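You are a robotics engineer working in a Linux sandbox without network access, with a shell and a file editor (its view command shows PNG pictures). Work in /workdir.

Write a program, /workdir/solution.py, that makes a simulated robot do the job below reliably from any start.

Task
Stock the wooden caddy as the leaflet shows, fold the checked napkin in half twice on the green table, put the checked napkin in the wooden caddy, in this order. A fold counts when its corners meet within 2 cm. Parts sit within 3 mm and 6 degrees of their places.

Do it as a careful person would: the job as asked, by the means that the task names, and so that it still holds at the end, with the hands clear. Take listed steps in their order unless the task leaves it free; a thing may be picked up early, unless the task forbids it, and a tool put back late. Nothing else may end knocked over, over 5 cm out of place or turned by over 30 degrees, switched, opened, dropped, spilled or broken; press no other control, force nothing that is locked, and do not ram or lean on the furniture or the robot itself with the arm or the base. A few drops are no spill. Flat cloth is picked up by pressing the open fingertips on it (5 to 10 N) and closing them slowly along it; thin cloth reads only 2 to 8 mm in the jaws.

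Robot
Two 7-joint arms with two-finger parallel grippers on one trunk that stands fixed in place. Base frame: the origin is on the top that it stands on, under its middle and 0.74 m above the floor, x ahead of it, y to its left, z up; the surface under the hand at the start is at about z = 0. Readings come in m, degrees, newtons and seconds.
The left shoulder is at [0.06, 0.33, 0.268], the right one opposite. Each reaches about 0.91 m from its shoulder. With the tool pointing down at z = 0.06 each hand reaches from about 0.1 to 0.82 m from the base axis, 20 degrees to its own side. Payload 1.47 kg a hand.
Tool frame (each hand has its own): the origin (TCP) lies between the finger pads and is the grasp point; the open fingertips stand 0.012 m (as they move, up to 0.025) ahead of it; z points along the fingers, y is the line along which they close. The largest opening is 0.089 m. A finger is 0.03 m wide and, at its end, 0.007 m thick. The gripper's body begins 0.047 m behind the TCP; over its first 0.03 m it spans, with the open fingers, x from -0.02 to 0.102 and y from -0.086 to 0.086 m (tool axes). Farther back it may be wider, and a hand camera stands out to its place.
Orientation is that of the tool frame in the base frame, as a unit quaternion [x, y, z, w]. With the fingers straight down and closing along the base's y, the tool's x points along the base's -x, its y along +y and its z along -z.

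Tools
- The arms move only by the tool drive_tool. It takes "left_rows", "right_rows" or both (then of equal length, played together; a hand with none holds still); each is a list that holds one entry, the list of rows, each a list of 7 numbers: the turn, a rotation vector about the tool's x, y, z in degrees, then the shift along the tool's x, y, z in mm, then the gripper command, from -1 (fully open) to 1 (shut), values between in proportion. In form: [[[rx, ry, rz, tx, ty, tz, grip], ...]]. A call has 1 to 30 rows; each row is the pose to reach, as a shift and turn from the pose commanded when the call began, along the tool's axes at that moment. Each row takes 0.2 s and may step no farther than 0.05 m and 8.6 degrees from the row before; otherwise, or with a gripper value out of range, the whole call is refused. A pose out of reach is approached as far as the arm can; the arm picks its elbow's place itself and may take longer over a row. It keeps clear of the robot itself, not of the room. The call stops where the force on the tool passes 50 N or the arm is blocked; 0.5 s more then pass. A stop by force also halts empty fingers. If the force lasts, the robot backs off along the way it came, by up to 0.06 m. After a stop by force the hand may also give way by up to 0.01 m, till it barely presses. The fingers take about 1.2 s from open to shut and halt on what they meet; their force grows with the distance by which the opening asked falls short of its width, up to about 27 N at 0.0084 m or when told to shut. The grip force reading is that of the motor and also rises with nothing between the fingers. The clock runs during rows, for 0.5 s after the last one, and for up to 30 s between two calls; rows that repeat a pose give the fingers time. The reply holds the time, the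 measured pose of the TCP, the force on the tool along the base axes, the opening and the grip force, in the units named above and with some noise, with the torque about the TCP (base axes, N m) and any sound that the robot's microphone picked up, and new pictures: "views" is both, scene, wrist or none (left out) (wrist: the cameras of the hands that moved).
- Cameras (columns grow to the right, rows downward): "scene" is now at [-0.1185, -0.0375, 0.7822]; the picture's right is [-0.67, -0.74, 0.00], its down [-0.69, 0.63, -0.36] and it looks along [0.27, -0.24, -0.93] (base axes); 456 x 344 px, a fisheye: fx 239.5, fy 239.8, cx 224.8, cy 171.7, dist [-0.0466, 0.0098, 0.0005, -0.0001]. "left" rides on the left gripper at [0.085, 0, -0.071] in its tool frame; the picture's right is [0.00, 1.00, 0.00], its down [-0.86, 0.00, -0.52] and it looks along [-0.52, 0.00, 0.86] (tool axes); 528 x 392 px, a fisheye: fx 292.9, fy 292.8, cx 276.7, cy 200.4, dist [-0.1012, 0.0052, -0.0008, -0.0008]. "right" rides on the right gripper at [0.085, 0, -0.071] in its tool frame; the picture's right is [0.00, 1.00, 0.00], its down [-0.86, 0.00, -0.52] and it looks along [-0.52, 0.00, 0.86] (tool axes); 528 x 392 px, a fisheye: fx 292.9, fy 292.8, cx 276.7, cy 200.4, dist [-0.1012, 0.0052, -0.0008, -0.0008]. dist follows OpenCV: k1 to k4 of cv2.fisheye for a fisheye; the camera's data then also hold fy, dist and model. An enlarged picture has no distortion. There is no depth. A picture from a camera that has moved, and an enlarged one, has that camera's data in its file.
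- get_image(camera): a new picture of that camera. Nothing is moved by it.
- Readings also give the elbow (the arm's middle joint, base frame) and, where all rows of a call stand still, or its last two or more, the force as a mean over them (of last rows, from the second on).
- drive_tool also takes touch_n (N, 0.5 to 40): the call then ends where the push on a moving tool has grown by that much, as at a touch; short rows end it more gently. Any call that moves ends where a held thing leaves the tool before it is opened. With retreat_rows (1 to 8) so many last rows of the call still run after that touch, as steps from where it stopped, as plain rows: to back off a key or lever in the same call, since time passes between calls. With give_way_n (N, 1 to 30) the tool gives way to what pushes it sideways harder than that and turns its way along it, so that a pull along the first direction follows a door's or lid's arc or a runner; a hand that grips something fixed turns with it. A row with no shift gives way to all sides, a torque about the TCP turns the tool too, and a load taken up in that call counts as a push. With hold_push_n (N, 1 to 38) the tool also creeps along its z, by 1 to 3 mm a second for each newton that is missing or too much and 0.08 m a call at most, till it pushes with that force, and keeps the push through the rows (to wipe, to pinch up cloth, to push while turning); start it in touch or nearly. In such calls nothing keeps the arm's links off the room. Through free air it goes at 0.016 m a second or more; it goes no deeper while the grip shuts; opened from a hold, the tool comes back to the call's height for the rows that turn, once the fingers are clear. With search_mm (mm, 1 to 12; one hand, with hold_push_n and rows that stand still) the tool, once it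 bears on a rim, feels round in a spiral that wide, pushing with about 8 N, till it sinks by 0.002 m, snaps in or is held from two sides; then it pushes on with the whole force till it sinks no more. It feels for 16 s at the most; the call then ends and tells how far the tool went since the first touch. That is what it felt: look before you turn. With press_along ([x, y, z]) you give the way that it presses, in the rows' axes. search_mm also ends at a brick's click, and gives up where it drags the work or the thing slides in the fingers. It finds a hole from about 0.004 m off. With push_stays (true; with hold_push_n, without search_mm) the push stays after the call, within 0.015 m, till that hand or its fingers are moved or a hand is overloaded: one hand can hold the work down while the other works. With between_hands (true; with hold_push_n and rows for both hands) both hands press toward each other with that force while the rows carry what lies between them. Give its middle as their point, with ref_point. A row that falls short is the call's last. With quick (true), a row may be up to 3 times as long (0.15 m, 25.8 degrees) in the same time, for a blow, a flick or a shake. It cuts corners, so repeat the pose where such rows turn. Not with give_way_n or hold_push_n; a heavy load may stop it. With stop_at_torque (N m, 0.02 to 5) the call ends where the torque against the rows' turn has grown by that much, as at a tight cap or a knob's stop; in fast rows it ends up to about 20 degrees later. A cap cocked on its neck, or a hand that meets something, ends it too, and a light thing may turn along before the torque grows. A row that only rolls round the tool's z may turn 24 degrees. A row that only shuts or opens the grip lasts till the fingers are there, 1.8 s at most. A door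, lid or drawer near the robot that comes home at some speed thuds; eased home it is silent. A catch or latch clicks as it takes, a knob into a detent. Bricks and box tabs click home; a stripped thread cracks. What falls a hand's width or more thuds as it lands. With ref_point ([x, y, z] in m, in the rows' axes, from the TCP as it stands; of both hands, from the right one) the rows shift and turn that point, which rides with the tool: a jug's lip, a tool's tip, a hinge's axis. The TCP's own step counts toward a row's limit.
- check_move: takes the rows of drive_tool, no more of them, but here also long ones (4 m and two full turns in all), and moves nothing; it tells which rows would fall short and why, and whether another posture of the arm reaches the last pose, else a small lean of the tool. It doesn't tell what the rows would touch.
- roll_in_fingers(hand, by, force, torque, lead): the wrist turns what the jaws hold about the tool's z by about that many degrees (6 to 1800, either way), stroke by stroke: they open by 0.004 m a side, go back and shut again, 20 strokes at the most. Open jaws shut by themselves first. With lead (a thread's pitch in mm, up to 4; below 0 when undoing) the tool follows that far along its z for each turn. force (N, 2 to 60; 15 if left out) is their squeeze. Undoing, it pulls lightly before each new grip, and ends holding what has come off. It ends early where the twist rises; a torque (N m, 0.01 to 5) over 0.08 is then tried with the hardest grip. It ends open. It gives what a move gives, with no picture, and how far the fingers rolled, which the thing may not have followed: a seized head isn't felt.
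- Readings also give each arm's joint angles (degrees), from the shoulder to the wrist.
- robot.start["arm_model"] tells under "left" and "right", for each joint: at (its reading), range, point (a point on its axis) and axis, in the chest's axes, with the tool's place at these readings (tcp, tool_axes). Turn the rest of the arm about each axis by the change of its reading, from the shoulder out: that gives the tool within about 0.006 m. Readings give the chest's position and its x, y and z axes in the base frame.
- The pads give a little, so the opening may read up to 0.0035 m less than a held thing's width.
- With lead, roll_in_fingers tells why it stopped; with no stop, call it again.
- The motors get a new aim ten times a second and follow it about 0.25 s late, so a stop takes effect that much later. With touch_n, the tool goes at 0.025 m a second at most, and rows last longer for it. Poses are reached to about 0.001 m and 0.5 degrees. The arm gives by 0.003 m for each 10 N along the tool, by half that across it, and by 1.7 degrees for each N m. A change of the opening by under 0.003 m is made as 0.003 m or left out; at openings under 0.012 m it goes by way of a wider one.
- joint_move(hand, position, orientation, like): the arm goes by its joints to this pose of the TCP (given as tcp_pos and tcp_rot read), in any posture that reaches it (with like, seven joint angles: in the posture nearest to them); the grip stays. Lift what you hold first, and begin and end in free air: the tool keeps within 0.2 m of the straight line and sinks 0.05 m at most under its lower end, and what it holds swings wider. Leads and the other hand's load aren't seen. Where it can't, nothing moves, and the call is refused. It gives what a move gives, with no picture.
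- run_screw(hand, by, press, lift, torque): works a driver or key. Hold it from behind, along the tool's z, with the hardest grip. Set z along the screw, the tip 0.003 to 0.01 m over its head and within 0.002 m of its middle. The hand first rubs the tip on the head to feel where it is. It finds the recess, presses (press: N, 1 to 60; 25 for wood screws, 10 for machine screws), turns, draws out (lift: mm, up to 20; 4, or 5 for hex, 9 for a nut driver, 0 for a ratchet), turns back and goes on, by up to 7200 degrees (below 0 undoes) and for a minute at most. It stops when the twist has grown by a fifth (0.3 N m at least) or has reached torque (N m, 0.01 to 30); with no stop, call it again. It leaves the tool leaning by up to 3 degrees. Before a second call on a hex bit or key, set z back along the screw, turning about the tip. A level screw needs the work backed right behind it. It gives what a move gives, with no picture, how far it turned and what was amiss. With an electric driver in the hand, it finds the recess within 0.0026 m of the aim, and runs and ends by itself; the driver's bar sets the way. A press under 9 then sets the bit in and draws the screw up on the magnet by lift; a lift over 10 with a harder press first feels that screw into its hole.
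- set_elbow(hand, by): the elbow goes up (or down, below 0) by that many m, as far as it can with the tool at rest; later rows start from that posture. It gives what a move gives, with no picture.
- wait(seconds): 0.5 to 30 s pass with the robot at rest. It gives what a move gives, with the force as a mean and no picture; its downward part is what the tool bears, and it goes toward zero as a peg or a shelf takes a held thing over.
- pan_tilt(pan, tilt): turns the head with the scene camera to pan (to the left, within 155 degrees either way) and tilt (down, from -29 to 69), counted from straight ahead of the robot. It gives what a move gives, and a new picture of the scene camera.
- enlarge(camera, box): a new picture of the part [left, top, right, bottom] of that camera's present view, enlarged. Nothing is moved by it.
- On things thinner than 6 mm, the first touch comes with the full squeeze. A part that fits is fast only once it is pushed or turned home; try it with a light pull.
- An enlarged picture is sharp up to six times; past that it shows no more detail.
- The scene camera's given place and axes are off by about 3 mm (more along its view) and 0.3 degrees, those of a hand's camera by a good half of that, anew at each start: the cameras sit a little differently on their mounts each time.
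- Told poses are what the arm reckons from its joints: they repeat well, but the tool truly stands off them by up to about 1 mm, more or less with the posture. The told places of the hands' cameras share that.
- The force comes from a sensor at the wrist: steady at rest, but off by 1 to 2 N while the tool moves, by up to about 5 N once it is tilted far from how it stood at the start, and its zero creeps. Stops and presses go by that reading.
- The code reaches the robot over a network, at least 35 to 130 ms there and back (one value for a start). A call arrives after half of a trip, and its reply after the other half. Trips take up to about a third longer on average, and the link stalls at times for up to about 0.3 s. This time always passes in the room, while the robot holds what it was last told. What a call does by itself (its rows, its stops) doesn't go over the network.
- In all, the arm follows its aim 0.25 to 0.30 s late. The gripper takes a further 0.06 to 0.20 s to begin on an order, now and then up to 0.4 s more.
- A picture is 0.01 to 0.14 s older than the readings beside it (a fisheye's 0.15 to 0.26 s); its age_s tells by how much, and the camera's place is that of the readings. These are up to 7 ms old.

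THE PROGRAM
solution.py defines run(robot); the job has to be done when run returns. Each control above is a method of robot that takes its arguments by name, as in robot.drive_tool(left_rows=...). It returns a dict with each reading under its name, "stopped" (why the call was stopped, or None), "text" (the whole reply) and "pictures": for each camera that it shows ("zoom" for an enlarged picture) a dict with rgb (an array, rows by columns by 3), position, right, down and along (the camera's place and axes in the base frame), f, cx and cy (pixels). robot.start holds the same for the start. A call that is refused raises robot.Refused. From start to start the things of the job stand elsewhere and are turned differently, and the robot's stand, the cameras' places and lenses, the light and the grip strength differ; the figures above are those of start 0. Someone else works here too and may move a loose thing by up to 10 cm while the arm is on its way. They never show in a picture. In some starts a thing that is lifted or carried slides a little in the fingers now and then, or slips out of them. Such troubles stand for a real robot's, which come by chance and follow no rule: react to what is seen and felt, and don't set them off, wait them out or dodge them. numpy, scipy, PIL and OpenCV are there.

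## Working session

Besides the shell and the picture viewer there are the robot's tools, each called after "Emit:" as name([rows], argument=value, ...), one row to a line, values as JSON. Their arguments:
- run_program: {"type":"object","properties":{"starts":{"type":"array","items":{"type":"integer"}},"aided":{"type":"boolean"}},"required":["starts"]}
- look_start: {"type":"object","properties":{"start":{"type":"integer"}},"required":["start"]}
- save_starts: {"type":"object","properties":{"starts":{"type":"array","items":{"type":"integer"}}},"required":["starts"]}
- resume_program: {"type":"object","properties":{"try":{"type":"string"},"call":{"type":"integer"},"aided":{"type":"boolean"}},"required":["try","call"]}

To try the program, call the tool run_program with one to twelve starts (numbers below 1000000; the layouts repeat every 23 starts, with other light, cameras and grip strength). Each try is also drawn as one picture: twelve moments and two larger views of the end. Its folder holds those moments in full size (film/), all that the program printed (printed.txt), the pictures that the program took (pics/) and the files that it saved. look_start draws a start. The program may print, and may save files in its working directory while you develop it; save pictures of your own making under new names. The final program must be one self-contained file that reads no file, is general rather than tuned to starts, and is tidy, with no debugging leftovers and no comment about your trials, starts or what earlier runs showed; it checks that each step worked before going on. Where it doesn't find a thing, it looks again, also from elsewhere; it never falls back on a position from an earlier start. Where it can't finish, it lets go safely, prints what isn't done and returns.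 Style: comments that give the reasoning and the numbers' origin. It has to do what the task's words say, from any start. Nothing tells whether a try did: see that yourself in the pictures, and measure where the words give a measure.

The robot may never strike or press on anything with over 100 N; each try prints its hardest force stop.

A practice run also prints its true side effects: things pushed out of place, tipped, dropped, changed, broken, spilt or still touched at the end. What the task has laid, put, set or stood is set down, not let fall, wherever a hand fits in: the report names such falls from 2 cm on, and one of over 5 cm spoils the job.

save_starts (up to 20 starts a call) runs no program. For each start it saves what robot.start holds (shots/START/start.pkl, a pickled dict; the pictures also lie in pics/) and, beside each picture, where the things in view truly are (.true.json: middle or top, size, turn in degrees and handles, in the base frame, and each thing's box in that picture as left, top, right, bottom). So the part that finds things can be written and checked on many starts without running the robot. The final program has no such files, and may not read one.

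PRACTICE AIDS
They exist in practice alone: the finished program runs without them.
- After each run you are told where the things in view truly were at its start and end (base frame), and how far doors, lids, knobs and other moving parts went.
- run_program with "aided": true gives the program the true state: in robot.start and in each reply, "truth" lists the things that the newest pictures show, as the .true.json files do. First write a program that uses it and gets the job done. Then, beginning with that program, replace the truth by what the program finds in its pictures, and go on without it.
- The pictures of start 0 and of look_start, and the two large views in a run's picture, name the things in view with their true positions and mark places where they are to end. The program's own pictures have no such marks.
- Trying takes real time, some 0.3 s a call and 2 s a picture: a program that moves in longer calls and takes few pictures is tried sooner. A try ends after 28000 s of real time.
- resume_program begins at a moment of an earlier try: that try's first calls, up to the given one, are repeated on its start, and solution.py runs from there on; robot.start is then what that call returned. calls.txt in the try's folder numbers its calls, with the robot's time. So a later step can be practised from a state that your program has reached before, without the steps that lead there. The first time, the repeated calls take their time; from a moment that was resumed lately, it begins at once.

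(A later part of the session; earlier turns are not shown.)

Emit:
run_program(starts=[128,129,130,131,132,133,134,135,136,137,138,139], aided=true)

```text
start 128: the program ran to its end; ended at 248 s after 162 calls; force stops 0; side effects: none; picture: runs/114_start128/film.png
truly, at the start (base frame, m): white shaker middle [0.717, -0.297, 0.048], turned 135.0 degrees; black shaker middle [0.674, -0.419, 0.048], turned 135.0 degrees; red sauce bottle middle [0.552, -0.462, 0.055], turned 135.0 degrees; green sauce bottle middle [0.729, -0.364, 0.055], turned 135.0 degrees; orange sauce bottle middle [0.607, -0.407, 0.055], turned 135.0 degrees; ranch bottle middle [0.662, -0.352, 0.055], turned 135.0 degrees; lime juice bottle middle [0.619, -0.474, 0.055], turned 135.0 degrees; checked napkin middle [0.194, 0.027, 0.014], its own corners [[0.247, 0.031, 0.001], [0.231, -0.055, 0.004], [0.12, -0.092, 0.001], [0.168, 0.155, 0.001]], 35% lying open; green table top [0.214, -0.26, 0.0], turned 135.0 degrees; wooden caddy top [0.508, -0.227, 0.006], turned 135.0 degrees; table caddy leaflet middle [0.33, -0.631, 0.133], turned 139.0 degrees; wooden caddy middle [0.486, -0.249, 0.015], turned 135.0 degrees; bottle board middle [0.654, -0.399, 0.004], turned 135.0 degrees
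truly, at the end (base frame, m): white shaker middle [0.717, -0.297, 0.048], turned 135.0 degrees; black shaker middle [0.674, -0.419, 0.048], turned 135.0 degrees; red sauce bottle middle [0.552, -0.462, 0.055], turned 135.0 degrees; green sauce bottle middle [0.729, -0.364, 0.055], turned 135.0 degrees; orange sauce bottle middle [0.607, -0.407, 0.055], turned 135.0 degrees; ranch bottle middle [0.662, -0.352, 0.055], turned 135.0 degrees; lime juice bottle middle [0.619, -0.474, 0.055], turned 135.0 degrees; checked napkin middle [0.502, -0.228, 0.015], its own corners [[0.394, -0.22, 0.008], [0.398, -0.22, 0.008], [0.391, -0.216, 0.007], [0.395, -0.219, 0.009]], 20% lying open; green table top [0.214, -0.26, 0.0], turned 135.0 degrees; wooden caddy top [0.508, -0.227, 0.006], turned 135.0 degrees; wooden caddy middle [0.486, -0.249, 0.015], turned 135.0 degrees; bottle board middle [0.654, -0.399, 0.004], turned 135.0 degrees; table caddy leaflet middle [0.33, -0.631, 0.133], turned 139.0 degrees; soup bowl middle [0.368, 0.679, 0.194], turned -135.0 degrees
{'bite': 0.07, 'asides': [0.04], 'wmin': 0.002} cr(0.36 0.79) cr(0.21 0.42) cl(0.22 0.67) cl(0.22 0.66) lw2.3[15,16,-16,1:0.9] cr(0.22 0.38) rw2.1[-13,16,-1:1.2] snag 0.00 cr(0.25 0.54) rw2.3[1:1.3] snag 0.48 D288 f(0:4,6 0.35 10,-0) f(1:-2,1 0.31 4,-4) 
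 fold1@95 -6,3 -8,5 | P(347,169 0.93) el( 0.14 10,-2) er(0:1,-1 0.12 6,-1) lw3.9[4:1.7] rw4.4[-8:1.7] over 0.00 
 pinched2 0,-1,5 -6,1,0 J-155 | 
 hung 0,-1,5 -4,-6,0 J-148 | el( 0.27 -0,-17) er(1:3,-2 0.25 -0,-0) t(1:-2,1 0.41 g5,-3) stray 9.7 
 laid2 1,-1,5 -3,-11,-1 J-160 | 
 hung 1,-1,5 -4,-4,0 J-146 | el( 0.28 1,-19) er(1:2,-1 0.20 -1,-2) t(1:-2,-0 0.37 g5,1) stray 7.6 
 laid2 1,-1,6 -4,-9,-1 J-159 | 
 hung 1,-1,5 -3,-4,1 J-146 | el( 0.29 -0,-19) er(1:2,-1 0.20 -2,-3) t(1:-2,0 0.40 g6,2) stray 6.9 
 laid2 0,-1,5 -3,-8,-1 J-158 | 
 fold2@142 -4,-9 -3,-6 -3,-6 M10 | W(290,313) tray [-0.7, -1.5, 0.0] 0.1 P(170,174 0.91) rw8.7[3:2.5] 
 pinched@155 -4,-8 -1,-3 -1,-4 M9 | 
 tray@160 8,-2 3,-1 3,-3 M8 | W(290,313) tray [0.7, -0.1, 0.0] 0.0 room [9.4, -5.6, 6.0] [47. 20.] [0.145 0.172] elb-341@64 real 651

start 129: the program ran to its end; ended at 235 s after 146 calls; force stops 0; side effects: none; picture: runs/114_start129/film.png
truly, at the start (base frame, m): white shaker middle [0.717, -0.297, 0.048], turned 135.0 degrees; black shaker middle [0.674, -0.419, 0.048], turned 135.0 degrees; red sauce bottle middle [0.552, -0.462, 0.055], turned 135.0 degrees; green sauce bottle middle [0.729, -0.364, 0.055], turned 135.0 degrees; orange sauce bottle middle [0.607, -0.407, 0.055], turned 135.0 degrees; ranch bottle middle [0.662, -0.352, 0.055], turned 135.0 degrees; lime juice bottle middle [0.619, -0.474, 0.055], turned 135.0 degrees; checked napkin middle [0.194, 0.027, 0.014], its own corners [[0.247, 0.031, 0.001], [0.231, -0.055, 0.004], [0.12, -0.092, 0.001], [0.168, 0.155, 0.001]], 35% lying open; green table top [0.214, -0.26, 0.0], turned 135.0 degrees; wooden caddy top [0.508, -0.227, 0.006], turned 135.0 degrees; table caddy leaflet middle [0.286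, -0.662, 0.133], turned 147.0 degrees; wooden caddy middle [0.486, -0.249, 0.015], turned 135.0 degrees
truly, at the end (base frame, m): white shaker middle [0.717, -0.297, 0.048], turned 135.0 degrees; black shaker middle [0.674, -0.419, 0.048], turned 135.0 degrees; red sauce bottle middle [0.552, -0.462, 0.055], turned 135.0 degrees; green sauce bottle middle [0.729, -0.364, 0.055], turned 135.0 degrees; orange sauce bottle middle [0.607, -0.407, 0.055], turned 135.0 degrees; ranch bottle middle [0.662, -0.352, 0.055], turned 135.0 degrees; lime juice bottle middle [0.619, -0.474, 0.055], turned 135.0 degrees; checked napkin middle [0.496, -0.223, 0.013], its own corners [[0.39, -0.203, 0.008], [0.389, -0.205, 0.007], [0.383, -0.213, 0.007], [0.393, -0.2, 0.008]], 22% lying open; green table top [0.214, -0.26, 0.0], turned 135.0 degrees; wooden caddy top [0.508, -0.227, 0.006], turned 135.0 degrees; wooden caddy middle [0.486, -0.249, 0.015], turned 135.0 degrees; bottle board middle [0.654, -0.399, 0.004], turned 135.0 degrees; soup bowl middle [0.368, 0.679, 0.194], turned -135.0 degrees
{'bite': 0.07, 'asides': [0.04], 'wmin': 0.002} cr(0.35 0.77) cr(0.22 0.41) cl(0.24 0.61) cl(0.24 0.64) lw2.5[12,11,-2:0.6] cr(0.21 0.37) rw2.5[11,6:1.0] snag 0.81 D283 f(0:1,1 0.36 3,-6) f(1:-0,1 0.28 2,-1) 
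 fold1@78 -7,3 -6,6 | P(348,168 0.93) el( 0.14 9,1) er(0:1,-1 0.14 6,1) lw4.0[20,-1:1.1] rw4.0[-20,9:2.3] over 0.00 
 pinched2 1,-2,4 -6,5,0 J-156 | 
 hung 0,-1,4 -4,-6,0 J-149 | el( 0.29 -0,-17) er(1:3,-0 0.29 0,2) t(1:-2,-0 0.42 g4,-3) stray 12.2 
 laid2 0,-1,4 -6,-13,-1 J-161 | 
 hung 1,-2,4 -6,-3,0 J-147 | el( 0.29 -1,-16) er(1:1,-1 0.25 -2,0) t(1:-2,0 0.40 g5,-1) stray 9.2 
 laid2 0,-1,4 -6,-11,-1 J-157 | 
 hung 1,-2,3 -4,-4,0 J-146 | el( 0.28 -1,-14) er(1:1,-1 0.22 -2,1) t(1:-3,-0 0.42 g6,-1) stray 7.6 
 laid2 0,-1,4 -5,-9,-1 J-155 | 
 fold2@126 -6,-8 -5,-5 -3,-4 M10 | W(291,314) tray [-1.4, -4.4, 0.0] 0.4 P(172,174 0.90) rw14.5[9:2.5] 
 pinched@139 -5,-9 -1,1 -1,-2 M11 | 
 tray@144 -1,-10 1,6 1,2 M16 | W(291,314) tray [-0.0, -0.1, 0.0] 0.0 room [14.6, -3.7, 6.0] [35. 26.] [0.165 0.167] elb-330@51 real 588

start 130: the program ran to its end; ended at 248 s after 152 calls; force stops 0; side effects: none; picture: runs/114_start130/film.png
truly, at the start (base frame, m): white shaker middle [0.717, -0.297, 0.048], turned 135.0 degrees; black shaker middle [0.674, -0.419, 0.048], turned 135.0 degrees; red sauce bottle middle [0.552, -0.462, 0.055], turned 135.0 degrees; green sauce bottle middle [0.729, -0.364, 0.055], turned 135.0 degrees; orange sauce bottle middle [0.607, -0.407, 0.055], turned 135.0 degrees; ranch bottle middle [0.662, -0.352, 0.055], turned 135.0 degrees; lime juice bottle middle [0.619, -0.474, 0.055], turned 135.0 degrees; checked napkin middle [0.194, 0.027, 0.014], its own corners [[0.247, 0.031, 0.001], [0.231, -0.055, 0.004], [0.12, -0.092, 0.001], [0.168, 0.155, 0.001]], 35% lying open; green table top [0.214, -0.26, 0.0], turned 135.0 degrees; wooden caddy top [0.508, -0.227, 0.006], turned 135.0 degrees; table caddy leaflet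 middle [0.321, -0.571, 0.133], turned 128.0 degrees; wooden caddy middle [0.486, -0.249, 0.015], turned 135.0 degrees; bottle board middle [0.654, -0.399, 0.004], turned 135.0 degrees
truly, at the end (base frame, m): white shaker middle [0.717, -0.297, 0.048], turned 135.0 degrees; black shaker middle [0.674, -0.419, 0.048], turned 135.0 degrees; red sauce bottle middle [0.552, -0.462, 0.055], turned 135.0 degrees; green sauce bottle middle [0.729, -0.364, 0.055], turned 135.0 degrees; orange sauce bottle middle [0.607, -0.407, 0.055], turned 135.0 degrees; ranch bottle middle [0.662, -0.352, 0.055], turned 135.0 degrees; lime juice bottle middle [0.619, -0.474, 0.055], turned 135.0 degrees; checked napkin middle [0.495, -0.222, 0.013], its own corners [[0.39, -0.196, 0.008], [0.392, -0.192, 0.007], [0.385, -0.196, 0.007], [0.39, -0.198, 0.009]], 22% lying open; green table top [0.214, -0.26, 0.0], turned 135.0 degrees; wooden caddy top [0.508, -0.227, 0.006], turned 135.0 degrees; wooden caddy middle [0.486, -0.249, 0.015], turned 135.0 degrees; bottle board middle [0.654, -0.399, 0.004], turned 135.0 degrees; table caddy leaflet middle [0.321, -0.571, 0.133], turned 128.0 degrees; soup bowl middle [0.368, 0.679, 0.194], turned -135.0 degrees
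{'bite': 0.07, 'asides': [0.04], 'wmin': 0.002} cr(0.34 0.81) cr(0.21 0.39) cl(0.23 0.74) cl(0.24 0.71) lw2.4[19,3:0.7] cr(0.20 0.38) rw2.4[10,-8:1.0] snag 0.73 D283 f(0:2,2 0.41 5,-6) f(1:-1,0 0.27 3,-3) 
 fold1@85 -6,2 -7,4 | P(347,167 0.94) el( 0.15 9,1) er(0:-0,-1 0.14 6,-1) lw4.8[3:1.7] rw4.3[-3:1.7] over 0.00 
 pinched2 0,-1,5 -7,3,0 J-156 | 
 hung 0,-1,4 -8,-6,1 J-149 | el( 0.27 -0,-17) er(1:2,1 0.30 1,2) t(1:-2,0 0.41 g3,-2) stray 12.0 
 laid2 0,-1,4 -6,-13,1 J-161 | 
 hung 0,-1,4 -8,-4,0 J-147 | el( 0.28 -2,-19) er(1:1,-0 0.23 -2,-4) t(1:-3,1 0.41 g6,3) stray 8.1 
 laid2 1,-2,4 -5,-9,-1 J-158 | 
 hung 1,-2,4 -6,-3,1 J-149 | el( 0.29 -2,-19) er(1:2,-0 0.22 -3,-5) t(1:-2,1 0.41 g7,4) stray 7.8 
 laid2 1,-2,4 -4,-8,-1 J-161 | 
 fold2@132 -4,-8 -4,-5 -3,-4 M9 | W(290,314) tray [0.7, -0.1, 0.0] 1.0 P(170,174 0.90) rw13.9[6:2.5] 
 pinched@145 -5,-9 -4,-3 -4,-4 M10 | 
 tray@150 2,-8 -3,-6 -1,-4 M8 | W(291,313) tray [0.0, -1.5, 0.0] 0.0 room [17.1, -1.4, 6.0] [29. 21.] [0.164 0.167] elb-327@58 real 586

start 131: the program ran to its end; ended at 241 s after 154 calls; force stops 0; side effects: none; picture: runs/114_start131/film.png
truly, at the start (base frame, m): white shaker middle [0.717, -0.297, 0.048], turned 135.0 degrees; black shaker middle [0.674, -0.419, 0.048], turned 135.0 degrees; red sauce bottle middle [0.552, -0.462, 0.055], turned 135.0 degrees; green sauce bottle middle [0.729, -0.364, 0.055], turned 135.0 degrees; orange sauce bottle middle [0.607, -0.407, 0.055], turned 135.0 degrees; ranch bottle middle [0.662, -0.352, 0.055], turned 135.0 degrees; lime juice bottle middle [0.619, -0.474, 0.055], turned 135.0 degrees; checked napkin middle [0.194, 0.027, 0.014], its own corners [[0.247, 0.031, 0.001], [0.231, -0.055, 0.004], [0.12, -0.092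, 0.001], [0.168, 0.155, 0.001]], 35% lying open; green table top [0.214, -0.26, 0.0], turned 135.0 degrees; wooden caddy top [0.508, -0.227, 0.006], turned 135.0 degrees; table caddy leaflet middle [0.292, -0.649, 0.133], turned 134.0 degrees; wooden caddy middle [0.486, -0.249, 0.015], turned 135.0 degrees; bottle board middle [0.654, -0.399, 0.004], turned 135.0 degrees
truly, at the end (base frame, m): white shaker middle [0.717, -0.297, 0.048], turned 135.0 degrees; black shaker middle [0.674, -0.419, 0.048], turned 135.0 degrees; red sauce bottle middle [0.552, -0.462, 0.055], turned 135.0 degrees; green sauce bottle middle [0.729, -0.364, 0.055], turned 135.0 degrees; orange sauce bottle middle [0.607, -0.407, 0.055], turned 135.0 degrees; ranch bottle middle [0.662, -0.352, 0.055], turned 135.0 degrees; lime juice bottle middle [0.619, -0.474, 0.055], turned 135.0 degrees; checked napkin middle [0.497, -0.212, 0.016], its own corners [[0.392, -0.195, 0.008], [0.393, -0.188, 0.007], [0.387, -0.195, 0.007], [0.393, -0.203, 0.009]], 21% lying open; green table top [0.214, -0.26, 0.0], turned 135.0 degrees; wooden caddy top [0.508, -0.227, 0.006], turned 135.0 degrees; wooden caddy middle [0.486, -0.249, 0.015], turned 135.0 degrees; bottle board middle [0.654, -0.399, 0.004], turned 135.0 degrees
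{'bite': 0.07, 'wmin': 0.002} cr(0.32 0.78) cr(0.20 0.42) cl(0.24 0.70) cl(0.24 0.69) lw2.4[6:1.3] cr(0.21 0.39) rw2.0[-4:1.3] snag 0.75 TOUCH@65 D279 f(0:2,-1 0.39 2,-10) f(1:0,1 0.29 1,2) 
 fold1@75 -6,2 -6,8 | P(348,168 0.93) el( 0.13 4,-3) er(0:3,-2 0.12 7,-1) lw4.0[25,8,-2:1.0] rw4.0[-7,-10,4:2.0] over 0.00 
 pinched2 0,-1,3 -7,4,0 J-158 | 
 hung 1,-1,3 -3,-6,1 J-149 | el( 0.23 -5,-10) er(1:4,-0 0.29 -0,8) t(1:-0,0 0.39 g4,-9) stray 12.7 
 laid2 0,-1,3 -7,-13,-1 J-161 | 
 hung 0,-1,3 -1,-3,1 J-146 | el( 0.24 -4,-11) er(1:4,-0 0.25 -0,6) t(1:-1,0 0.40 g4,-7) stray 10.8 
 laid2 1,-2,3 -6,-11,-1 J-157 | 
 hung 0,-1,3 -2,-2,1 J-148 | el( 0.26 -5,-10) er(1:3,-2 0.22 -2,4) t(1:-1,0 0.39 g5,-6) stray 9.1 
 laid2 0,-1,3 -6,-9,-1 J-161 | 
 hung 0,-1,3 -1,-3,1 J-147 | el( 0.26 -4,-9) er(1:3,-1 0.23 1,5) t(1:-1,-0 0.40 g3,-6) stray 9.7 
 laid2 0,-1,3 -7,-10,-1 J-158 | 
 fold2@134 -7,-10 -4,-8 -2,-6 M12 | W(290,313) tray [1.6, -0.5, 0.0] 1.0 P(171,175 0.91) rw11.2[3:2.5] 
 pinched@147 -8,-9 -4,-8 -2,-6 M12 | 
 tray@152 -1,-9 -11,-11 -4,-6 M15 | W(290,313) tray [-0.7, -0.1, 0.0] -0.4 room [23.1, 6.9, 6.0] [29. 18.] [0.151 0.168] elb-329@49 real 623

start 132: the program ran to its end; ended at 231 s after 145 calls; force stops 0; side effects: none; picture: runs/114_start132/film.png
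truly, at the start (base frame, m): white shaker middle [0.717, -0.297, 0.048], turned 135.0 degrees; black shaker middle [0.674, -0.419, 0.048], turned 135.0 degrees; red sauce bottle middle [0.552, -0.462, 0.055], turned 135.0 degrees; green sauce bottle middle [0.729, -0.364, 0.055], turned 135.0 degrees; orange sauce bottle middle [0.607, -0.407, 0.055], turned 135.0 degrees; ranch bottle middle [0.662, -0.352, 0.055], turned 135.0 degrees; lime juice bottle middle [0.619, -0.474, 0.055], turned 135.0 degrees; checked napkin middle [0.194, 0.027, 0.014], its own corners [[0.247, 0.031, 0.001], [0.231, -0.055, 0.004], [0.12, -0.092, 0.001], [0.168, 0.155, 0.001]], 35% lying open; green table top [0.214, -0.26, 0.0], turned 135.0 degrees; wooden caddy top [0.508, -0.227, 0.006], turned 135.0 degrees; table caddy leaflet middle [0.272, -0.558, 0.133], turned 147.0 degrees; wooden caddy middle [0.486, -0.249, 0.015], turned 135.0 degrees; bottle board middle [0.654, -0.399, 0.004], turned 135.0 degrees
truly, at the end (base frame, m): white shaker middle [0.717, -0.297, 0.048], turned 135.0 degrees; black shaker middle [0.674, -0.419, 0.048], turned 135.0 degrees; red sauce bottle middle [0.552, -0.462, 0.055], turned 135.0 degrees; green sauce bottle middle [0.729, -0.364, 0.055], turned 135.0 degrees; orange sauce bottle middle [0.607, -0.407, 0.055], turned 135.0 degrees; ranch bottle middle [0.662, -0.352, 0.055], turned 135.0 degrees; lime juice bottle middle [0.619, -0.474, 0.055], turned 135.0 degrees; checked napkin middle [0.495, -0.224, 0.013], its own corners [[0.388, -0.209, 0.008], [0.39, -0.205, 0.007], [0.383, -0.212, 0.007], [0.388, -0.211, 0.009]], 22% lying open; green table top [0.214, -0.26, 0.0], turned 135.0 degrees; wooden caddy top [0.508, -0.227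, 0.006], turned 135.0 degrees; wooden caddy middle [0.486, -0.249, 0.015], turned 135.0 degrees; bottle board middle [0.654, -0.399, 0.004], turned 135.0 degrees; table caddy leaflet middle [0.272, -0.558, 0.133], turned 147.0 degrees; soup bowl middle [0.368, 0.679, 0.194], turned -135.0 degrees
{'bite': 0.07, 'asides': [0.04], 'wmin': 0.002} cr(0.30 0.83) cr(0.18 0.45) cl(0.16 0.55) cl(0.17 0.54) lw1.9[11,3:1.0] cr(0.19 0.38) rw2.2[-5:1.3] snag 0.92 D289 f(0:7,1 0.37 6,-3) f(1:-2,2 0.32 -1,1) 
 fold1@76 -4,1 -7,-3 | P(345,167 0.93) el( 0.12 9,-4) er(0:1,-1 0.12 4,-2) lw4.1[10,11,7:1.1] rw5.2[-23,22,-7:1.7] over 0.00 
 pinched2 1,-1,2 -7,-1,0 J-156 | 
 hung 0,-1,3 -9,-6,0 J-149 | el( 0.25 -1,-16) er(2:1,-2 0.29 -8,-12) t(1:-3,-0 0.31 g6,-3) stray 10.9 
 laid2 1,-1,2 -5,-13,-2 J-160 | 
 hung 1,-1,3 -9,-4,0 J-147 | el( 0.23 2,-16) er(1:3,-1 0.22 -3,-0) t(1:-2,0 0.31 g8,-1) stray 8.9 
 laid2 0,-1,2 -4,-11,-2 J-158 | 
 hung 0,-1,2 -8,-2,0 J-150 | el( 0.23 -1,-16) er(1:2,-1 0.20 -3,-2) t(1:-3,0 0.31 g7,1) stray 7.8 
 laid2 1,-1,2 -4,-9,-2 J-161 | 
 fold2@125 -4,-9 -1,-6 -1,-6 M10 | W(290,311) tray [-0.7, -0.1, 0.0] 0.7 P(170,175 0.91) rw14.4[3:2.5] 
 pinched@138 -5,-9 -1,-6 -1,-6 M10 | 
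 tray@143 0,-10 -3,-6 -1,-4 M10 | W(291,313) tray [-0.0, -0.1, 0.0] 0.0 room [14.5, -3.0, 6.0] [37. 27.] [0.163 0.168] elb-329@50 real 596

start 133: the program ran to its end; ended at 213 s after 135 calls; force stops 0; side effects: none; picture: runs/114_start133/film.png
truly, at the start (base frame, m): white shaker middle [0.717, -0.297, 0.048], turned 135.0 degrees; black shaker middle [0.674, -0.419, 0.048], turned 135.0 degrees; red sauce bottle middle [0.552, -0.462, 0.055], turned 135.0 degrees; green sauce bottle middle [0.729, -0.364, 0.055], turned 135.0 degrees; orange sauce bottle middle [0.607, -0.407, 0.055], turned 135.0 degrees; ranch bottle middle [0.662, -0.352, 0.055], turned 135.0 degrees; lime juice bottle middle [0.619, -0.474, 0.055], turned 135.0 degrees; checked napkin middle [0.194, 0.027, 0.014], its own corners [[0.247, 0.031, 0.001], [0.231, -0.055, 0.004], [0.12, -0.092, 0.001], [0.168, 0.155, 0.001]], 35% lying open; green table top [0.214, -0.26, 0.0], turned 135.0 degrees; wooden caddy top [0.508, -0.227, 0.006], turned 135.0 degrees; table caddy leaflet middle [0.284, -0.571, 0.133], turned 121.0 degrees; wooden caddy middle [0.486, -0.249, 0.015], turned 135.0 degrees
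truly, at the end (base frame, m): white shaker middle [0.717, -0.297, 0.048], turned 135.0 degrees; black shaker middle [0.674, -0.419, 0.048], turned 135.0 degrees; red sauce bottle middle [0.552, -0.462, 0.055], turned 135.0 degrees; green sauce bottle middle [0.729, -0.364, 0.055], turned 135.0 degrees; orange sauce bottle middle [0.607, -0.407, 0.055], turned 135.0 degrees; ranch bottle middle [0.662, -0.352, 0.055], turned 135.0 degrees; lime juice bottle middle [0.619, -0.474, 0.055], turned 135.0 degrees; checked napkin middle [0.495, -0.217, 0.011], its own corners [[0.389, -0.191, 0.008], [0.389, -0.186, 0.008], [0.384, -0.19, 0.007], [0.392, -0.195, 0.01]], 24% lying open; green table top [0.214, -0.26, 0.0], turned 135.0 degrees; wooden caddy top [0.508, -0.227, 0.006], turned 135.0 degrees; wooden caddy middle [0.486, -0.249, 0.015], turned 135.0 degrees; bottle board middle [0.654, -0.399, 0.004], turned 135.0 degrees; table caddy leaflet middle [0.284, -0.571, 0.133], turned 121.0 degrees
{'bite': 0.07, 'wmin': 0.002} cr(0.36 0.82) cr(0.20 0.43) cl(0.24 0.68) cl(0.19 0.68) lw2.6[-8:1.3] cr(0.21 0.42) rw2.6[7:1.3] snag 0.81 D283 f(0:0,-1 0.40 3,-7) f(1:1,1 0.28 4,-3) 
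 fold1@74 -5,1 -7,6 | P(348,167 0.92) el( 0.13 7,-3) er(0:4,-2 0.14 7,-2) lw4.8[2,10,12,-0,-2:1.0] rw4.8[-18,9,14,-10,-8:1.8] over 0.00 
 pinched2 -1,-4,3 -8,5,0 J-155 | 
 hung 1,-4,2 -14,-1,-1 J-148 | el( 0.25 5,-15) er(1:5,-3 0.27 2,1) t(1:1,1 0.40 g2,-5) stray 10.6 
 laid2 1,-4,2 -4,-13,-1 J-160 | 
 hung 1,-4,2 -11,0,-1 J-146 | el( 0.25 1,-15) er(1:4,-0 0.20 -2,-1) t(1:0,1 0.39 g6,0) stray 6.9 
 laid2 1,-4,3 -3,-7,-1 J-159 | 
 fold2@115 -4,-8 -4,-6 -1,-3 M9 | W(291,314) tray [1.4, -0.1, 0.0] 0.7 P(172,173 0.91) rw9.3[0:2.5] 
 pinched@128 -3,-7 -1,-6 -1,-3 M8 | 
 tray@133 1,-6 -8,-4 -4,-4 M10 | W(291,314) tray [-0.0, -0.1, 0.0] 0.0 room [18.5, 0.8, 6.0] [23. 16.] [0.167 0.168] elb-327@49 real 537

start 134: the program ran to its end; ended at 351 s after 222 calls; force stops 0; side effects: none; picture: runs/114_start134/film.png
truly, at the start (base frame, m): white shaker middle [0.717, -0.297, 0.048], turned 135.0 degrees; black shaker middle [0.674, -0.419, 0.048], turned 135.0 degrees; red sauce bottle middle [0.552, -0.462, 0.055], turned 135.0 degrees; green sauce bottle middle [0.729, -0.364, 0.055], turned 135.0 degrees; orange sauce bottle middle [0.607, -0.407, 0.055], turned 135.0 degrees; ranch bottle middle [0.662, -0.352, 0.055], turned 135.0 degrees; lime juice bottle middle [0.619, -0.474, 0.055], turned 135.0 degrees; checked napkin middle [0.194, 0.027, 0.014], its own corners [[0.247, 0.031, 0.001], [0.231, -0.056, 0.004], [0.12, -0.092, 0.001], [0.168, 0.155, 0.001]], 35% lying open; green table top [0.214, -0.26, 0.0], turned 135.0 degrees; wooden caddy top [0.508, -0.227, 0.006], turned 135.0 degrees; table caddy leaflet middle [0.299, -0.642, 0.133], turned 149.0 degrees; wooden caddy middle [0.486, -0.249, 0.015], turned 135.0 degrees
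truly, at the end (base frame, m): white shaker middle [0.717, -0.297, 0.048], turned 135.0 degrees; black shaker middle [0.674, -0.419, 0.048], turned 135.0 degrees; red sauce bottle middle [0.552, -0.462, 0.055], turned 135.0 degrees; green sauce bottle middle [0.729, -0.364, 0.055], turned 135.0 degrees; orange sauce bottle middle [0.607, -0.407, 0.055], turned 135.0 degrees; ranch bottle middle [0.662, -0.352, 0.055], turned 135.0 degrees; lime juice bottle middle [0.619, -0.474, 0.055], turned 135.0 degrees; checked napkin middle [0.495, -0.221, 0.013], its own corners [[0.391, -0.206, 0.008], [0.392, -0.197, 0.007], [0.387, -0.204, 0.007], [0.393, -0.206, 0.009]], 23% lying open; green table top [0.214, -0.26, 0.0], turned 135.0 degrees; wooden caddy top [0.508, -0.227, 0.006], turned 135.0 degrees; wooden caddy middle [0.486, -0.249, 0.015], turned 135.0 degrees; bottle board middle [0.654, -0.4, 0.004], turned 135.0 degrees; soup bowl middle [0.368, 0.679, 0.194], turned -135.0 degrees
{'bite': 0.07, 'asides': [0.04], 'wmin': 0.002} cr(0.28 0.79) cr(0.17 0.40) cl(0.22 0.67) cl(0.23 0.68) lw2.4[1:1.3] cr(0.20 0.39) rw2.0[6:1.3] snag 0.83 D282 f(0:0,3 0.33 4,-1) f(1:-0,1 0.26 4,1) 
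 fold1@74 -5,-2 -8,6 | P(347,168 0.93) el( 0.12 6,-1) er(0:3,-5 0.12 8,-2) lw4.0[-1,16,8:1.2] rw2.4[-14,-2,2:2.1] over 0.00 
 pinched2 -0,11,13 -8,4,0 J-154 | 
 again@94 -5,1 -8,4 | el( 0.19 3,5) er(0:4,-3 0.13 15,10) lw5.6[5,23,-7:1.0] rw2.8[-16,2,7:2.2] over 0.00 
 pinched2 -1,11,15 -7,0,0 J-154 | 
 again@109 -4,3 -7,0 | el( 0.21 3,-2) er(0:3,-3 0.13 6,3) LEANT@116 lw6.4[17,1:1.2] rw2.4[-14,4:2.1] over 0.00 
 pinched2 1,11,13 -6,1,0 J-153 | 
 again@123 -8,3 -6,1 | AFRESH I can't pinch both layers at the end of the strip P(345,169 0.91) el( 0.15 -2,-3) er(0:4,-4 0.16 6,12) LEANT@142 LEANT@143 lw4.4[3,7,18,2:1.2] rw2.8[-17,13,3,7:1.8] over 0.00 
 pinched2 -1,9,12 -6,1,0 J-151 | 
 again@149 1,2 -6,1 | el( 0.17 6,-3) er(0:6,-3 0.23 12,2) lw5.6[13,8:1.3] rw3.6[-12,-6:2.0] over 0.00 
 pinched2 0,3,6 -6,0,0 J-150 | 
 hung 1,4,6 -1,-8,4 J-144 | el( 0.24 2,-6) er(1:4,-1 0.32 -4,10) t(1:-0,-2 0.36 g8,-9) stray 16.8 
 laid2 -1,4,6 -6,-16,2 J-163 | 
 hung 0,3,6 -1,-6,4 J-144 | el( 0.25 5,-7) er(1:3,-5 0.24 -4,0) t(1:-1,-2 0.34 g8,-3) stray 11.7 
 laid2 0,3,6 -6,-11,-1 J-161 | 
 hung -1,4,6 0,-6,3 J-144 | el( 0.25 6,-6) er(1:3,-3 0.23 -4,2) t(1:-0,-2 0.35 g8,-4) stray 11.0 
 laid2 0,3,5 -5,-11,-1 J-159 | 
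 hung 1,4,6 0,-6,4 J-144 | el( 0.25 5,-4) er(1:4,-4 0.24 -3,4) t(1:-0,-2 0.34 g7,-6) stray 10.9 
 laid2 0,3,6 -5,-11,-1 J-156 | 
 fold2@202 -5,-11 -6,-8 -6,-8 M12 | W(290,313) tray [-0.7, -1.5, 0.0] -0.2 P(171,180 0.90) rw13.6[8:2.5] 
 pinched@215 -6,-10 -4,-6 -5,-8 M11 | 
 tray@220 -1,-8 -7,-6 -6,-7 M9 | W(290,314) tray [1.6, 0.3, 0.0] 0.4 room [16.7, -2.7, 6.0] [35. 24.] [0.164 0.17 ] elb-329@49 real 929

start 135: the program ran to its end; ended at 219 s after 143 calls; force stops 0; side effects: none; picture: runs/114_start135/film.png
truly, at the start (base frame, m): white shaker middle [0.717, -0.297, 0.048], turned 135.0 degrees; black shaker middle [0.674, -0.419, 0.048], turned 135.0 degrees; red sauce bottle middle [0.552, -0.462, 0.055], turned 135.0 degrees; green sauce bottle middle [0.729, -0.364, 0.055], turned 135.0 degrees; orange sauce bottle middle [0.607, -0.407, 0.055], turned 135.0 degrees; ranch bottle middle [0.662, -0.352, 0.055], turned 135.0 degrees; lime juice bottle middle [0.619, -0.474, 0.055], turned 135.0 degrees; checked napkin middle [0.194, 0.027, 0.014], its own corners [[0.247, 0.031, 0.001], [0.231, -0.055, 0.004], [0.12, -0.092, 0.001], [0.168, 0.155, 0.001]], 35% lying open; green table top [0.214, -0.26, 0.0], turned 135.0 degrees; wooden caddy top [0.508, -0.227, 0.006], turned 135.0 degrees; table caddy leaflet middle [0.298, -0.626, 0.133], turned 128.0 degrees; wooden caddy middle [0.486, -0.249, 0.015], turned 135.0 degrees; bottle board middle [0.654, -0.399, 0.004], turned 135.0 degrees
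truly, at the end (base frame, m): white shaker middle [0.717, -0.297, 0.048], turned 135.0 degrees; black shaker middle [0.674, -0.419, 0.048], turned 135.0 degrees; red sauce bottle middle [0.552, -0.462, 0.055], turned 135.0 degrees; green sauce bottle middle [0.729, -0.364, 0.055], turned 135.0 degrees; orange sauce bottle middle [0.607, -0.407, 0.055], turned 135.0 degrees; ranch bottle middle [0.662, -0.352, 0.055], turned 135.0 degrees; lime juice bottle middle [0.619, -0.474, 0.055], turned 135.0 degrees; checked napkin middle [0.496, -0.222, 0.013], its own corners [[0.389, -0.22, 0.008], [0.39, -0.215, 0.008], [0.386, -0.214, 0.007], [0.388, -0.223, 0.009]], 22% lying open; green table top [0.214, -0.26, 0.0], turned 135.0 degrees; wooden caddy top [0.508, -0.227, 0.006], turned 135.0 degrees; wooden caddy middle [0.486, -0.249, 0.015], turned 135.0 degrees; bottle board middle [0.654, -0.399, 0.004], turned 135.0 degrees; soup bowl middle [0.368, 0.679, 0.194], turned -135.0 degrees
{'bite': 0.07, 'wmin': 0.002} cr(0.32 0.79) cr(0.17 0.35) cl(0.20 0.59) cl(0.21 0.61) lw2.3[-3:1.3] cr(0.19 0.36) rw2.3[7:1.3] snag 0.85 D282 f(0:2,2 0.42 3,-4) f(1:0,-0 0.27 2,2) 
 fold1@74 -5,4 -7,4 | P(350,168 0.93) el( 0.12 9,-0) er(0:2,-0 0.10 6,1) lw4.6[19,9,-4:1.1] rw4.6[-9,-14,-1:2.1] over 0.00 
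 pinched2 1,-4,2 -7,6,0 J-157 | 
 hung 1,-2,3 -14,-3,-2 J-150 | el( 0.26 -1,-19) er(1:5,-4 0.24 -1,-5) t(1:0,-1 0.37 g6,2) stray 9.5 
 laid2 0,-3,2 -4,-11,-2 J-161 | 
 hung 1,-2,3 -13,0,-2 J-148 | el( 0.21 3,-16) er(1:4,-1 0.17 -1,-3) t(1:-0,0 0.36 g5,2) stray 7.1 
 laid2 0,-3,2 -3,-7,-2 J-157 | 
 hung 0,-3,2 -11,1,-2 J-150 | el( 0.23 4,-15) er(1:4,-2 0.16 -0,-4) t(1:-0,0 0.36 g4,2) stray 6.1 
 laid2 0,-3,3 -2,-6,-2 J-161 | 
 fold2@123 -2,-6 -2,-6 -1,-3 M7 | W(291,314) tray [-2.8, -3.0, 0.0] -0.2 P(170,176 0.92) rw14.4[10:2.5] 
 pinched@136 -4,-6 -3,-4 -1,-3 M7 | 
 tray@141 4,-2 -4,-7 -3,-4 M9 | W(293,314) tray [0.7, -0.1, 0.0] 0.0 room [12.7, -4.4, 6.0] [42. 28.] [0.163 0.174] elb-325@49 real 559

start 136: the program ran to its end; ended at 221 s after 142 calls; force stops 0; side effects: none; picture: runs/114_start136/film.png
truly, at the start (base frame, m): white shaker middle [0.717, -0.297, 0.048], turned 135.0 degrees; black shaker middle [0.674, -0.419, 0.048], turned 135.0 degrees; red sauce bottle middle [0.552, -0.462, 0.055], turned 135.0 degrees; green sauce bottle middle [0.729, -0.364, 0.055], turned 135.0 degrees; orange sauce bottle middle [0.607, -0.407, 0.055], turned 135.0 degrees; ranch bottle middle [0.662, -0.352, 0.055], turned 135.0 degrees; lime juice bottle middle [0.619, -0.474, 0.055], turned 135.0 degrees; checked napkin middle [0.194, 0.027, 0.014], its own corners [[0.247, 0.031, 0.001], [0.231, -0.055, 0.004], [0.12, -0.092, 0.001], [0.168, 0.155, 0.001]], 35% lying open; green table top [0.214, -0.26, 0.0], turned 135.0 degrees; wooden caddy top [0.508, -0.227, 0.006], turned 135.0 degrees; table caddy leaflet middle [0.334, -0.637, 0.133], turned 153.0 degrees; wooden caddy middle [0.486, -0.249, 0.015], turned 135.0 degrees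; bottle board middle [0.654, -0.399, 0.004], turned 135.0 degrees
truly, at the end (base frame, m): white shaker middle [0.717, -0.297, 0.048], turned 135.0 degrees; black shaker middle [0.674, -0.419, 0.048], turned 135.0 degrees; red sauce bottle middle [0.552, -0.462, 0.055], turned 135.0 degrees; green sauce bottle middle [0.729, -0.364, 0.055], turned 135.0 degrees; orange sauce bottle middle [0.607, -0.407, 0.055], turned 135.0 degrees; ranch bottle middle [0.662, -0.352, 0.055], turned 135.0 degrees; lime juice bottle middle [0.619, -0.474, 0.055], turned 135.0 degrees; checked napkin middle [0.492, -0.217, 0.013], its own corners [[0.391, -0.188, 0.008], [0.389, -0.188, 0.007], [0.384, -0.194, 0.007], [0.39, -0.192, 0.008]], 22% lying open; green table top [0.214, -0.26, 0.0], turned 135.0 degrees; wooden caddy top [0.508, -0.227, 0.006], turned 135.0 degrees; wooden caddy middle [0.486, -0.249, 0.015], turned 135.0 degrees; bottle board middle [0.654, -0.399, 0.004], turned 135.0 degrees; soup bowl middle [0.368, 0.679, 0.194], turned -135.0 degrees; table caddy leaflet middle [0.334, -0.637, 0.133], turned 153.0 degrees
{'bite': 0.07, 'asides': [0.04], 'wmin': 0.002} cr(0.33 0.76) cr(0.22 0.41) cl(0.24 0.74) cl(0.25 0.72) lw2.4[7:1.3] cr(0.23 0.36) rw2.0[-3:1.3] snag 0.79 TOUCH@65 D278 f(0:2,1 0.39 1,-6) f(1:1,0 0.27 1,1) 
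 fold1@75 -5,4 -6,4 | P(347,168 0.93) el( 0.15 3,1) er(0:4,-2 0.13 7,0) lw4.0[-1:1.7] rw3.6[-2:1.7] over 0.00 
 pinched2 1,4,8 -7,1,0 J-157 | 
 hung 1,4,9 -11,-1,0 J-149 | el( 0.27 -3,-12) er(1:5,-3 0.23 -0,3) t(1:1,-1 0.40 g4,-5) stray 9.1 
 laid2 1,4,8 -5,-9,-2 J-161 | 
 hung 1,3,8 -12,2,-1 J-145 | el( 0.23 -2,-12) er(1:4,-2 0.19 -2,5) t(1:0,-1 0.40 g5,-6) stray 8.5 
 laid2 1,4,8 -5,-8,-2 J-157 | 
 hung 1,3,9 -12,4,0 J-148 | el( 0.22 -1,-10) er(1:5,-1 0.21 -0,6) t(1:1,-0 0.40 g5,-7) stray 9.0 
 laid2 1,3,8 -6,-7,-2 J-161 | 
 fold2@122 -6,-8 1,-6 1,-3 M10 | W(290,313) tray [-0.7, -1.5, 0.0] 0.5 P(171,175 0.89) rw13.2[3:2.5] 
 pinched@135 -6,-8 1,-6 2,-2 M10 | 
 tray@140 -1,-8 -4,-2 -1,1 M9 | W(291,313) tray [0.0, -0.1, 0.0] 0.0 room [21.5, -1.5, 6.0] [26. 26.] [0.163 0.162] elb-328@49 real 557

start 137: the program ran to its end; ended at 220 s after 144 calls; force stops 0; side effects: none; picture: runs/114_start137/film.png
truly, at the start (base frame, m): white shaker middle [0.717, -0.297, 0.048], turned 135.0 degrees; black shaker middle [0.674, -0.419, 0.048], turned 135.0 degrees; red sauce bottle middle [0.552, -0.462, 0.055], turned 135.0 degrees; green sauce bottle middle [0.729, -0.364, 0.055], turned 135.0 degrees; orange sauce bottle middle [0.607, -0.407, 0.055], turned 135.0 degrees; ranch bottle middle [0.662, -0.352, 0.055], turned 135.0 degrees; lime juice bottle middle [0.619, -0.474, 0.055], turned 135.0 degrees; checked napkin middle [0.194, 0.027, 0.014], its own corners [[0.247, 0.031, 0.001], [0.231, -0.055, 0.004], [0.12, -0.092, 0.001], [0.168, 0.155, 0.001]], 35% lying open; green table top [0.214, -0.26, 0.0], turned 135.0 degrees; wooden caddy top [0.508, -0.227, 0.006], turned 135.0 degrees; table caddy leaflet middle [0.241, -0.581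, 0.133], turned 146.0 degrees; wooden caddy middle [0.486, -0.249, 0.015], turned 135.0 degrees; bottle board middle [0.654, -0.399, 0.004], turned 135.0 degrees
truly, at the end (base frame, m): white shaker middle [0.717, -0.297, 0.048], turned 135.0 degrees; black shaker middle [0.674, -0.419, 0.048], turned 135.0 degrees; red sauce bottle middle [0.552, -0.462, 0.055], turned 135.0 degrees; green sauce bottle middle [0.729, -0.364, 0.055], turned 135.0 degrees; orange sauce bottle middle [0.607, -0.407, 0.055], turned 135.0 degrees; ranch bottle middle [0.662, -0.352, 0.055], turned 135.0 degrees; lime juice bottle middle [0.619, -0.474, 0.055], turned 135.0 degrees; checked napkin middle [0.491, -0.226, 0.013], its own corners [[0.384, -0.22, 0.008], [0.384, -0.217, 0.008], [0.38, -0.219, 0.007], [0.383, -0.223, 0.009]], 22% lying open; green table top [0.214, -0.26, 0.0], turned 135.0 degrees; wooden caddy top [0.508, -0.227, 0.006], turned 135.0 degrees; wooden caddy middle [0.486, -0.249, 0.015], turned 135.0 degrees; bottle board middle [0.654, -0.399, 0.004], turned 135.0 degrees; table caddy leaflet middle [0.241, -0.581, 0.133], turned 146.0 degrees
{'bite': 0.07, 'asides': [0.04], 'wmin': 0.002} cr(0.28 0.75) cr(0.18 0.40) cl(0.19 0.65) cl(0.20 0.66) lw2.4[18,-0:0.7] cr(0.19 0.38) rw2.4[-6:1.3] snag 0.85 D284 f(0:3,3 0.34 4,-2) f(1:-0,1 0.26 2,2) 
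 fold1@76 -6,4 -7,7 | P(349,168 0.93) el( 0.12 10,-2) er(0:1,-1 0.07 7,-1) lw4.0[31,9:0.8] rw4.0[-17,6:2.2] over 0.00 
 pinched2 0,-3,4 -7,6,0 J-156 | 
 hung 0,-3,4 -7,-3,0 J-149 | el( 0.25 -4,-11) er(1:3,-1 0.27 1,5) t(1:-1,2 0.39 g3,-8) stray 11.8 
 laid2 0,-3,4 -6,-11,-1 J-161 | 
 hung 1,-4,3 -3,0,-1 J-147 | el( 0.23 0,-14) er(1:3,1 0.20 -1,2) t(1:-1,2 0.38 g4,-3) stray 7.5 
 laid2 0,-3,4 -3,-7,-1 J-158 | 
 hung 1,-4,4 -3,1,0 J-150 | el( 0.25 -5,-12) er(1:2,1 0.17 -3,1) t(1:-2,2 0.37 g7,-2) stray 6.1 
 laid2 0,-3,4 -3,-6,-1 J-161 | 
 fold2@124 -3,-6 -4,-6 -1,-4 M7 | W(290,313) tray [2.1, -1.5, 0.0] 0.7 P(171,173 0.92) rw15.2[3:2.5] 
 pinched@137 -3,-6 -4,-5 -1,-3 M6 | 
 tray@142 1,-4 -4,-5 -2,-2 M6 | W(291,314) tray [-1.0, 1.6, 0.0] -0.4 room [14.7, -10.0, 6.0] [39. 26.] [0.164 0.169] elb-327@50 real 563

start 138: the program ran to its end; ended at 237 s after 153 calls; force stops 0; side effects: none; picture: runs/114_start138/film.png
truly, at the start (base frame, m): white shaker middle [0.717, -0.297, 0.048], turned 135.0 degrees; black shaker middle [0.674, -0.419, 0.048], turned 135.0 degrees; red sauce bottle middle [0.552, -0.462, 0.055], turned 135.0 degrees; green sauce bottle middle [0.729, -0.364, 0.055], turned 135.0 degrees; orange sauce bottle middle [0.607, -0.407, 0.055], turned 135.0 degrees; ranch bottle middle [0.662, -0.352, 0.055], turned 135.0 degrees; lime juice bottle middle [0.619, -0.474, 0.055], turned 135.0 degrees; checked napkin middle [0.194, 0.027, 0.014], its own corners [[0.247, 0.031, 0.001], [0.231, -0.056, 0.004], [0.12, -0.092, 0.001], [0.168, 0.155, 0.001]], 35% lying open; green table top [0.214, -0.26, 0.0], turned 135.0 degrees; wooden caddy top [0.508, -0.227, 0.006], turned 135.0 degrees; table caddy leaflet middle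 [0.249, -0.608, 0.133], turned 127.0 degrees; wooden caddy middle [0.486, -0.249, 0.015], turned 135.0 degrees
truly, at the end (base frame, m): white shaker middle [0.717, -0.297, 0.048], turned 135.0 degrees; black shaker middle [0.674, -0.419, 0.048], turned 135.0 degrees; red sauce bottle middle [0.552, -0.462, 0.055], turned 135.0 degrees; green sauce bottle middle [0.729, -0.364, 0.055], turned 135.0 degrees; orange sauce bottle middle [0.607, -0.407, 0.055], turned 135.0 degrees; ranch bottle middle [0.662, -0.352, 0.055], turned 135.0 degrees; lime juice bottle middle [0.619, -0.474, 0.055], turned 135.0 degrees; checked napkin middle [0.496, -0.221, 0.015], its own corners [[0.39, -0.214, 0.008], [0.391, -0.209, 0.007], [0.387, -0.215, 0.007], [0.387, -0.217, 0.008]], 21% lying open; green table top [0.214, -0.26, 0.0], turned 135.0 degrees; wooden caddy top [0.508, -0.227, 0.006], turned 135.0 degrees; wooden caddy middle [0.486, -0.249, 0.015], turned 135.0 degrees; bottle board middle [0.654, -0.4, 0.004], turned 135.0 degrees; soup bowl middle [0.368, 0.679, 0.194], turned -135.0 degrees
{'bite': 0.07, 'wmin': 0.002} cr(0.27 0.78) cr(0.15 0.36) cl(0.22 0.65) cl(0.21 0.62) lw2.4[1:1.3] cr(0.19 0.38) rw2.4[9:1.3] snag 0.84 D283 f(0:1,1 0.35 6,-4) f(1:1,1 0.27 6,-3) 
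 fold1@75 -4,0 -7,6 | P(349,167 0.93) el( 0.11 6,-2) er(0:3,-2 0.09 6,-1) lw4.1[4,3:1.7] rw4.9[-13,3:2.1] over 0.00 
 pinched2 1,-3,3 -8,4,0 J-156 | 
 hung 0,-3,3 -4,-6,0 J-147 | el( 0.27 2,-16) er(1:5,-4 0.28 3,-0) t(1:0,1 0.37 g2,-4) stray 12.9 
 laid2 1,-3,3 -4,-13,-1 J-160 | 
 hung 1,-4,3 -2,-2,0 J-146 | el( 0.26 1,-18) er(1:4,-1 0.22 -1,-2) t(1:0,1 0.35 g5,-0) stray 10.2 
 laid2 0,-3,3 -4,-10,-1 J-159 | 
 hung 0,-3,3 -2,-4,0 J-145 | el( 0.26 4,-16) er(1:4,-1 0.22 3,0) t(1:0,0 0.36 g2,-1) stray 9.6 
 laid2 1,-4,4 -6,-10,-1 J-159 | 
 hung 0,-3,3 -4,-2,1 J-145 | el( 0.26 3,-13) er(1:4,-1 0.20 2,2) t(1:-0,-0 0.36 g2,-4) stray 9.2 
 laid2 1,-3,3 -6,-10,-1 J-158 | 
 fold2@133 -6,-10 -3,-10 -1,-6 M11 | W(290,314) tray [-0.7, -0.1, 0.0] 0.7 P(171,175 0.92) rw13.5[11:2.5] 
 pinched@146 -7,-10 -3,-8 -1,-6 M12 | 
 tray@151 -1,-7 -3,-8 -3,-4 M9 | W(291,314) tray [0.0, -0.1, 0.0] 0.0 room [17.1, -3.3, 6.0] [41. 27.] [0.149 0.171] elb-327@67 real 609

start 139: the program ran to its end; ended at 258 s after 161 calls; force stops 0; side effects: none; picture: runs/114_start139/film.png
truly, at the start (base frame, m): white shaker middle [0.717, -0.297, 0.048], turned 135.0 degrees; black shaker middle [0.674, -0.419, 0.048], turned 135.0 degrees; red sauce bottle middle [0.552, -0.462, 0.055], turned 135.0 degrees; green sauce bottle middle [0.729, -0.364, 0.055], turned 135.0 degrees; orange sauce bottle middle [0.607, -0.407, 0.055], turned 135.0 degrees; ranch bottle middle [0.662, -0.352, 0.055], turned 135.0 degrees; lime juice bottle middle [0.619, -0.474, 0.055], turned 135.0 degrees; checked napkin middle [0.194, 0.027, 0.014], its own corners [[0.247, 0.031, 0.001], [0.231, -0.055, 0.004], [0.12, -0.092, 0.001], [0.168, 0.155, 0.001]], 35% lying open; green table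 top [0.214, -0.26, 0.0], turned 135.0 degrees; wooden caddy top [0.508, -0.227, 0.006], turned 135.0 degrees; table caddy leaflet middle [0.346, -0.633, 0.133], turned 123.0 degrees; wooden caddy middle [0.486, -0.249, 0.015], turned 135.0 degrees; bottle board middle [0.654, -0.399, 0.004], turned 135.0 degrees
truly, at the end (base frame, m): white shaker middle [0.717, -0.297, 0.048], turned 135.0 degrees; black shaker middle [0.674, -0.419, 0.048], turned 135.0 degrees; red sauce bottle middle [0.552, -0.462, 0.055], turned 135.0 degrees; green sauce bottle middle [0.729, -0.364, 0.055], turned 135.0 degrees; orange sauce bottle middle [0.607, -0.407, 0.055], turned 135.0 degrees; ranch bottle middle [0.662, -0.352, 0.055], turned 135.0 degrees; lime juice bottle middle [0.619, -0.474, 0.055], turned 135.0 degrees; checked napkin middle [0.5, -0.23, 0.014], its own corners [[0.394, -0.23, 0.009], [0.389, -0.23, 0.008], [0.385, -0.229, 0.007], [0.4, -0.232, 0.01]], 22% lying open; green table top [0.214, -0.26, 0.0], turned 135.0 degrees; wooden caddy top [0.508, -0.227, 0.006], turned 135.0 degrees; wooden caddy middle [0.486, -0.249, 0.015], turned 135.0 degrees; bottle board middle [0.654, -0.399, 0.004], turned 135.0 degrees; table caddy leaflet middle [0.346, -0.633, 0.133], turned 123.0 degrees
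{'bite': 0.07, 'wmin': 0.002} cr(0.30 0.70) cr(0.19 0.35) cl(0.24 0.70) cl(0.25 0.73) lw2.3[7:1.3] cr(0.19 0.35) rw2.3[10,11,-12,-10,-2:1.3] snag 0.83 D285 f(0:0,4 0.38 3,-2) f(1:0,1 0.27 4,-2) 
 fold1@78 -6,-1 -8,7 | P(348,168 0.93) el( 0.15 10,-1) er(0:2,-2 0.11 7,-2) lw4.1[14,9:1.3] rw12.5[-25,6:2.4] over 0.20 
 pinched2 -11,-1,26 -9,8,0 J-153 | 
 again@97 -4,-3 -9,8 | el( 0.18 -3,2) er(0:1,-5 0.13 4,1) lw4.1[16,10,-5:0.9] rw2.9[-10,-7,-0:2.0] over 0.00 
 pinched2 -1,12,15 -8,4,0 J-152 | 
 hung -1,11,15 -5,-4,1 J-145 | el( 0.28 -1,-11) er(1:2,-3 0.25 -3,5) t(1:-2,0 0.37 g7,-9) stray 12.2 
 laid2 -1,12,15 -5,-12,-1 J-162 | 
 hung -0,11,14 -1,-1,0 J-144 | el( 0.28 1,-11) er(1:1,-1 0.18 -3,5) t(1:-2,-0 0.36 g6,-6) stray 8.9 
 laid2 0,11,15 -4,-8,-1 J-162 | 
 hung -1,12,15 -2,-1,0 J-144 | el( 0.26 -1,-10) er(1:1,-1 0.17 -5,5) t(1:-2,0 0.35 g9,-6) stray 6.4 
 laid2 -1,12,15 -3,-7,-1 J-162 | 
 fold2@141 -3,-7 1,8 2,4 M15 | W(290,313) tray [2.1, -0.1, 0.0] 1.2 P(171,175 0.91) rw11.3[4:2.5] 
 pinched@154 -4,-8 -0,8 1,3 M17 | 
 tray@159 4,-2 -9,6 -4,4 M16 | W(290,313) tray [0.7, -0.1, 0.0] 0.0 room [2.5, -3.9, 6.0] [52. 32.] [0.164 0.166] elb-327@70 real 679
```

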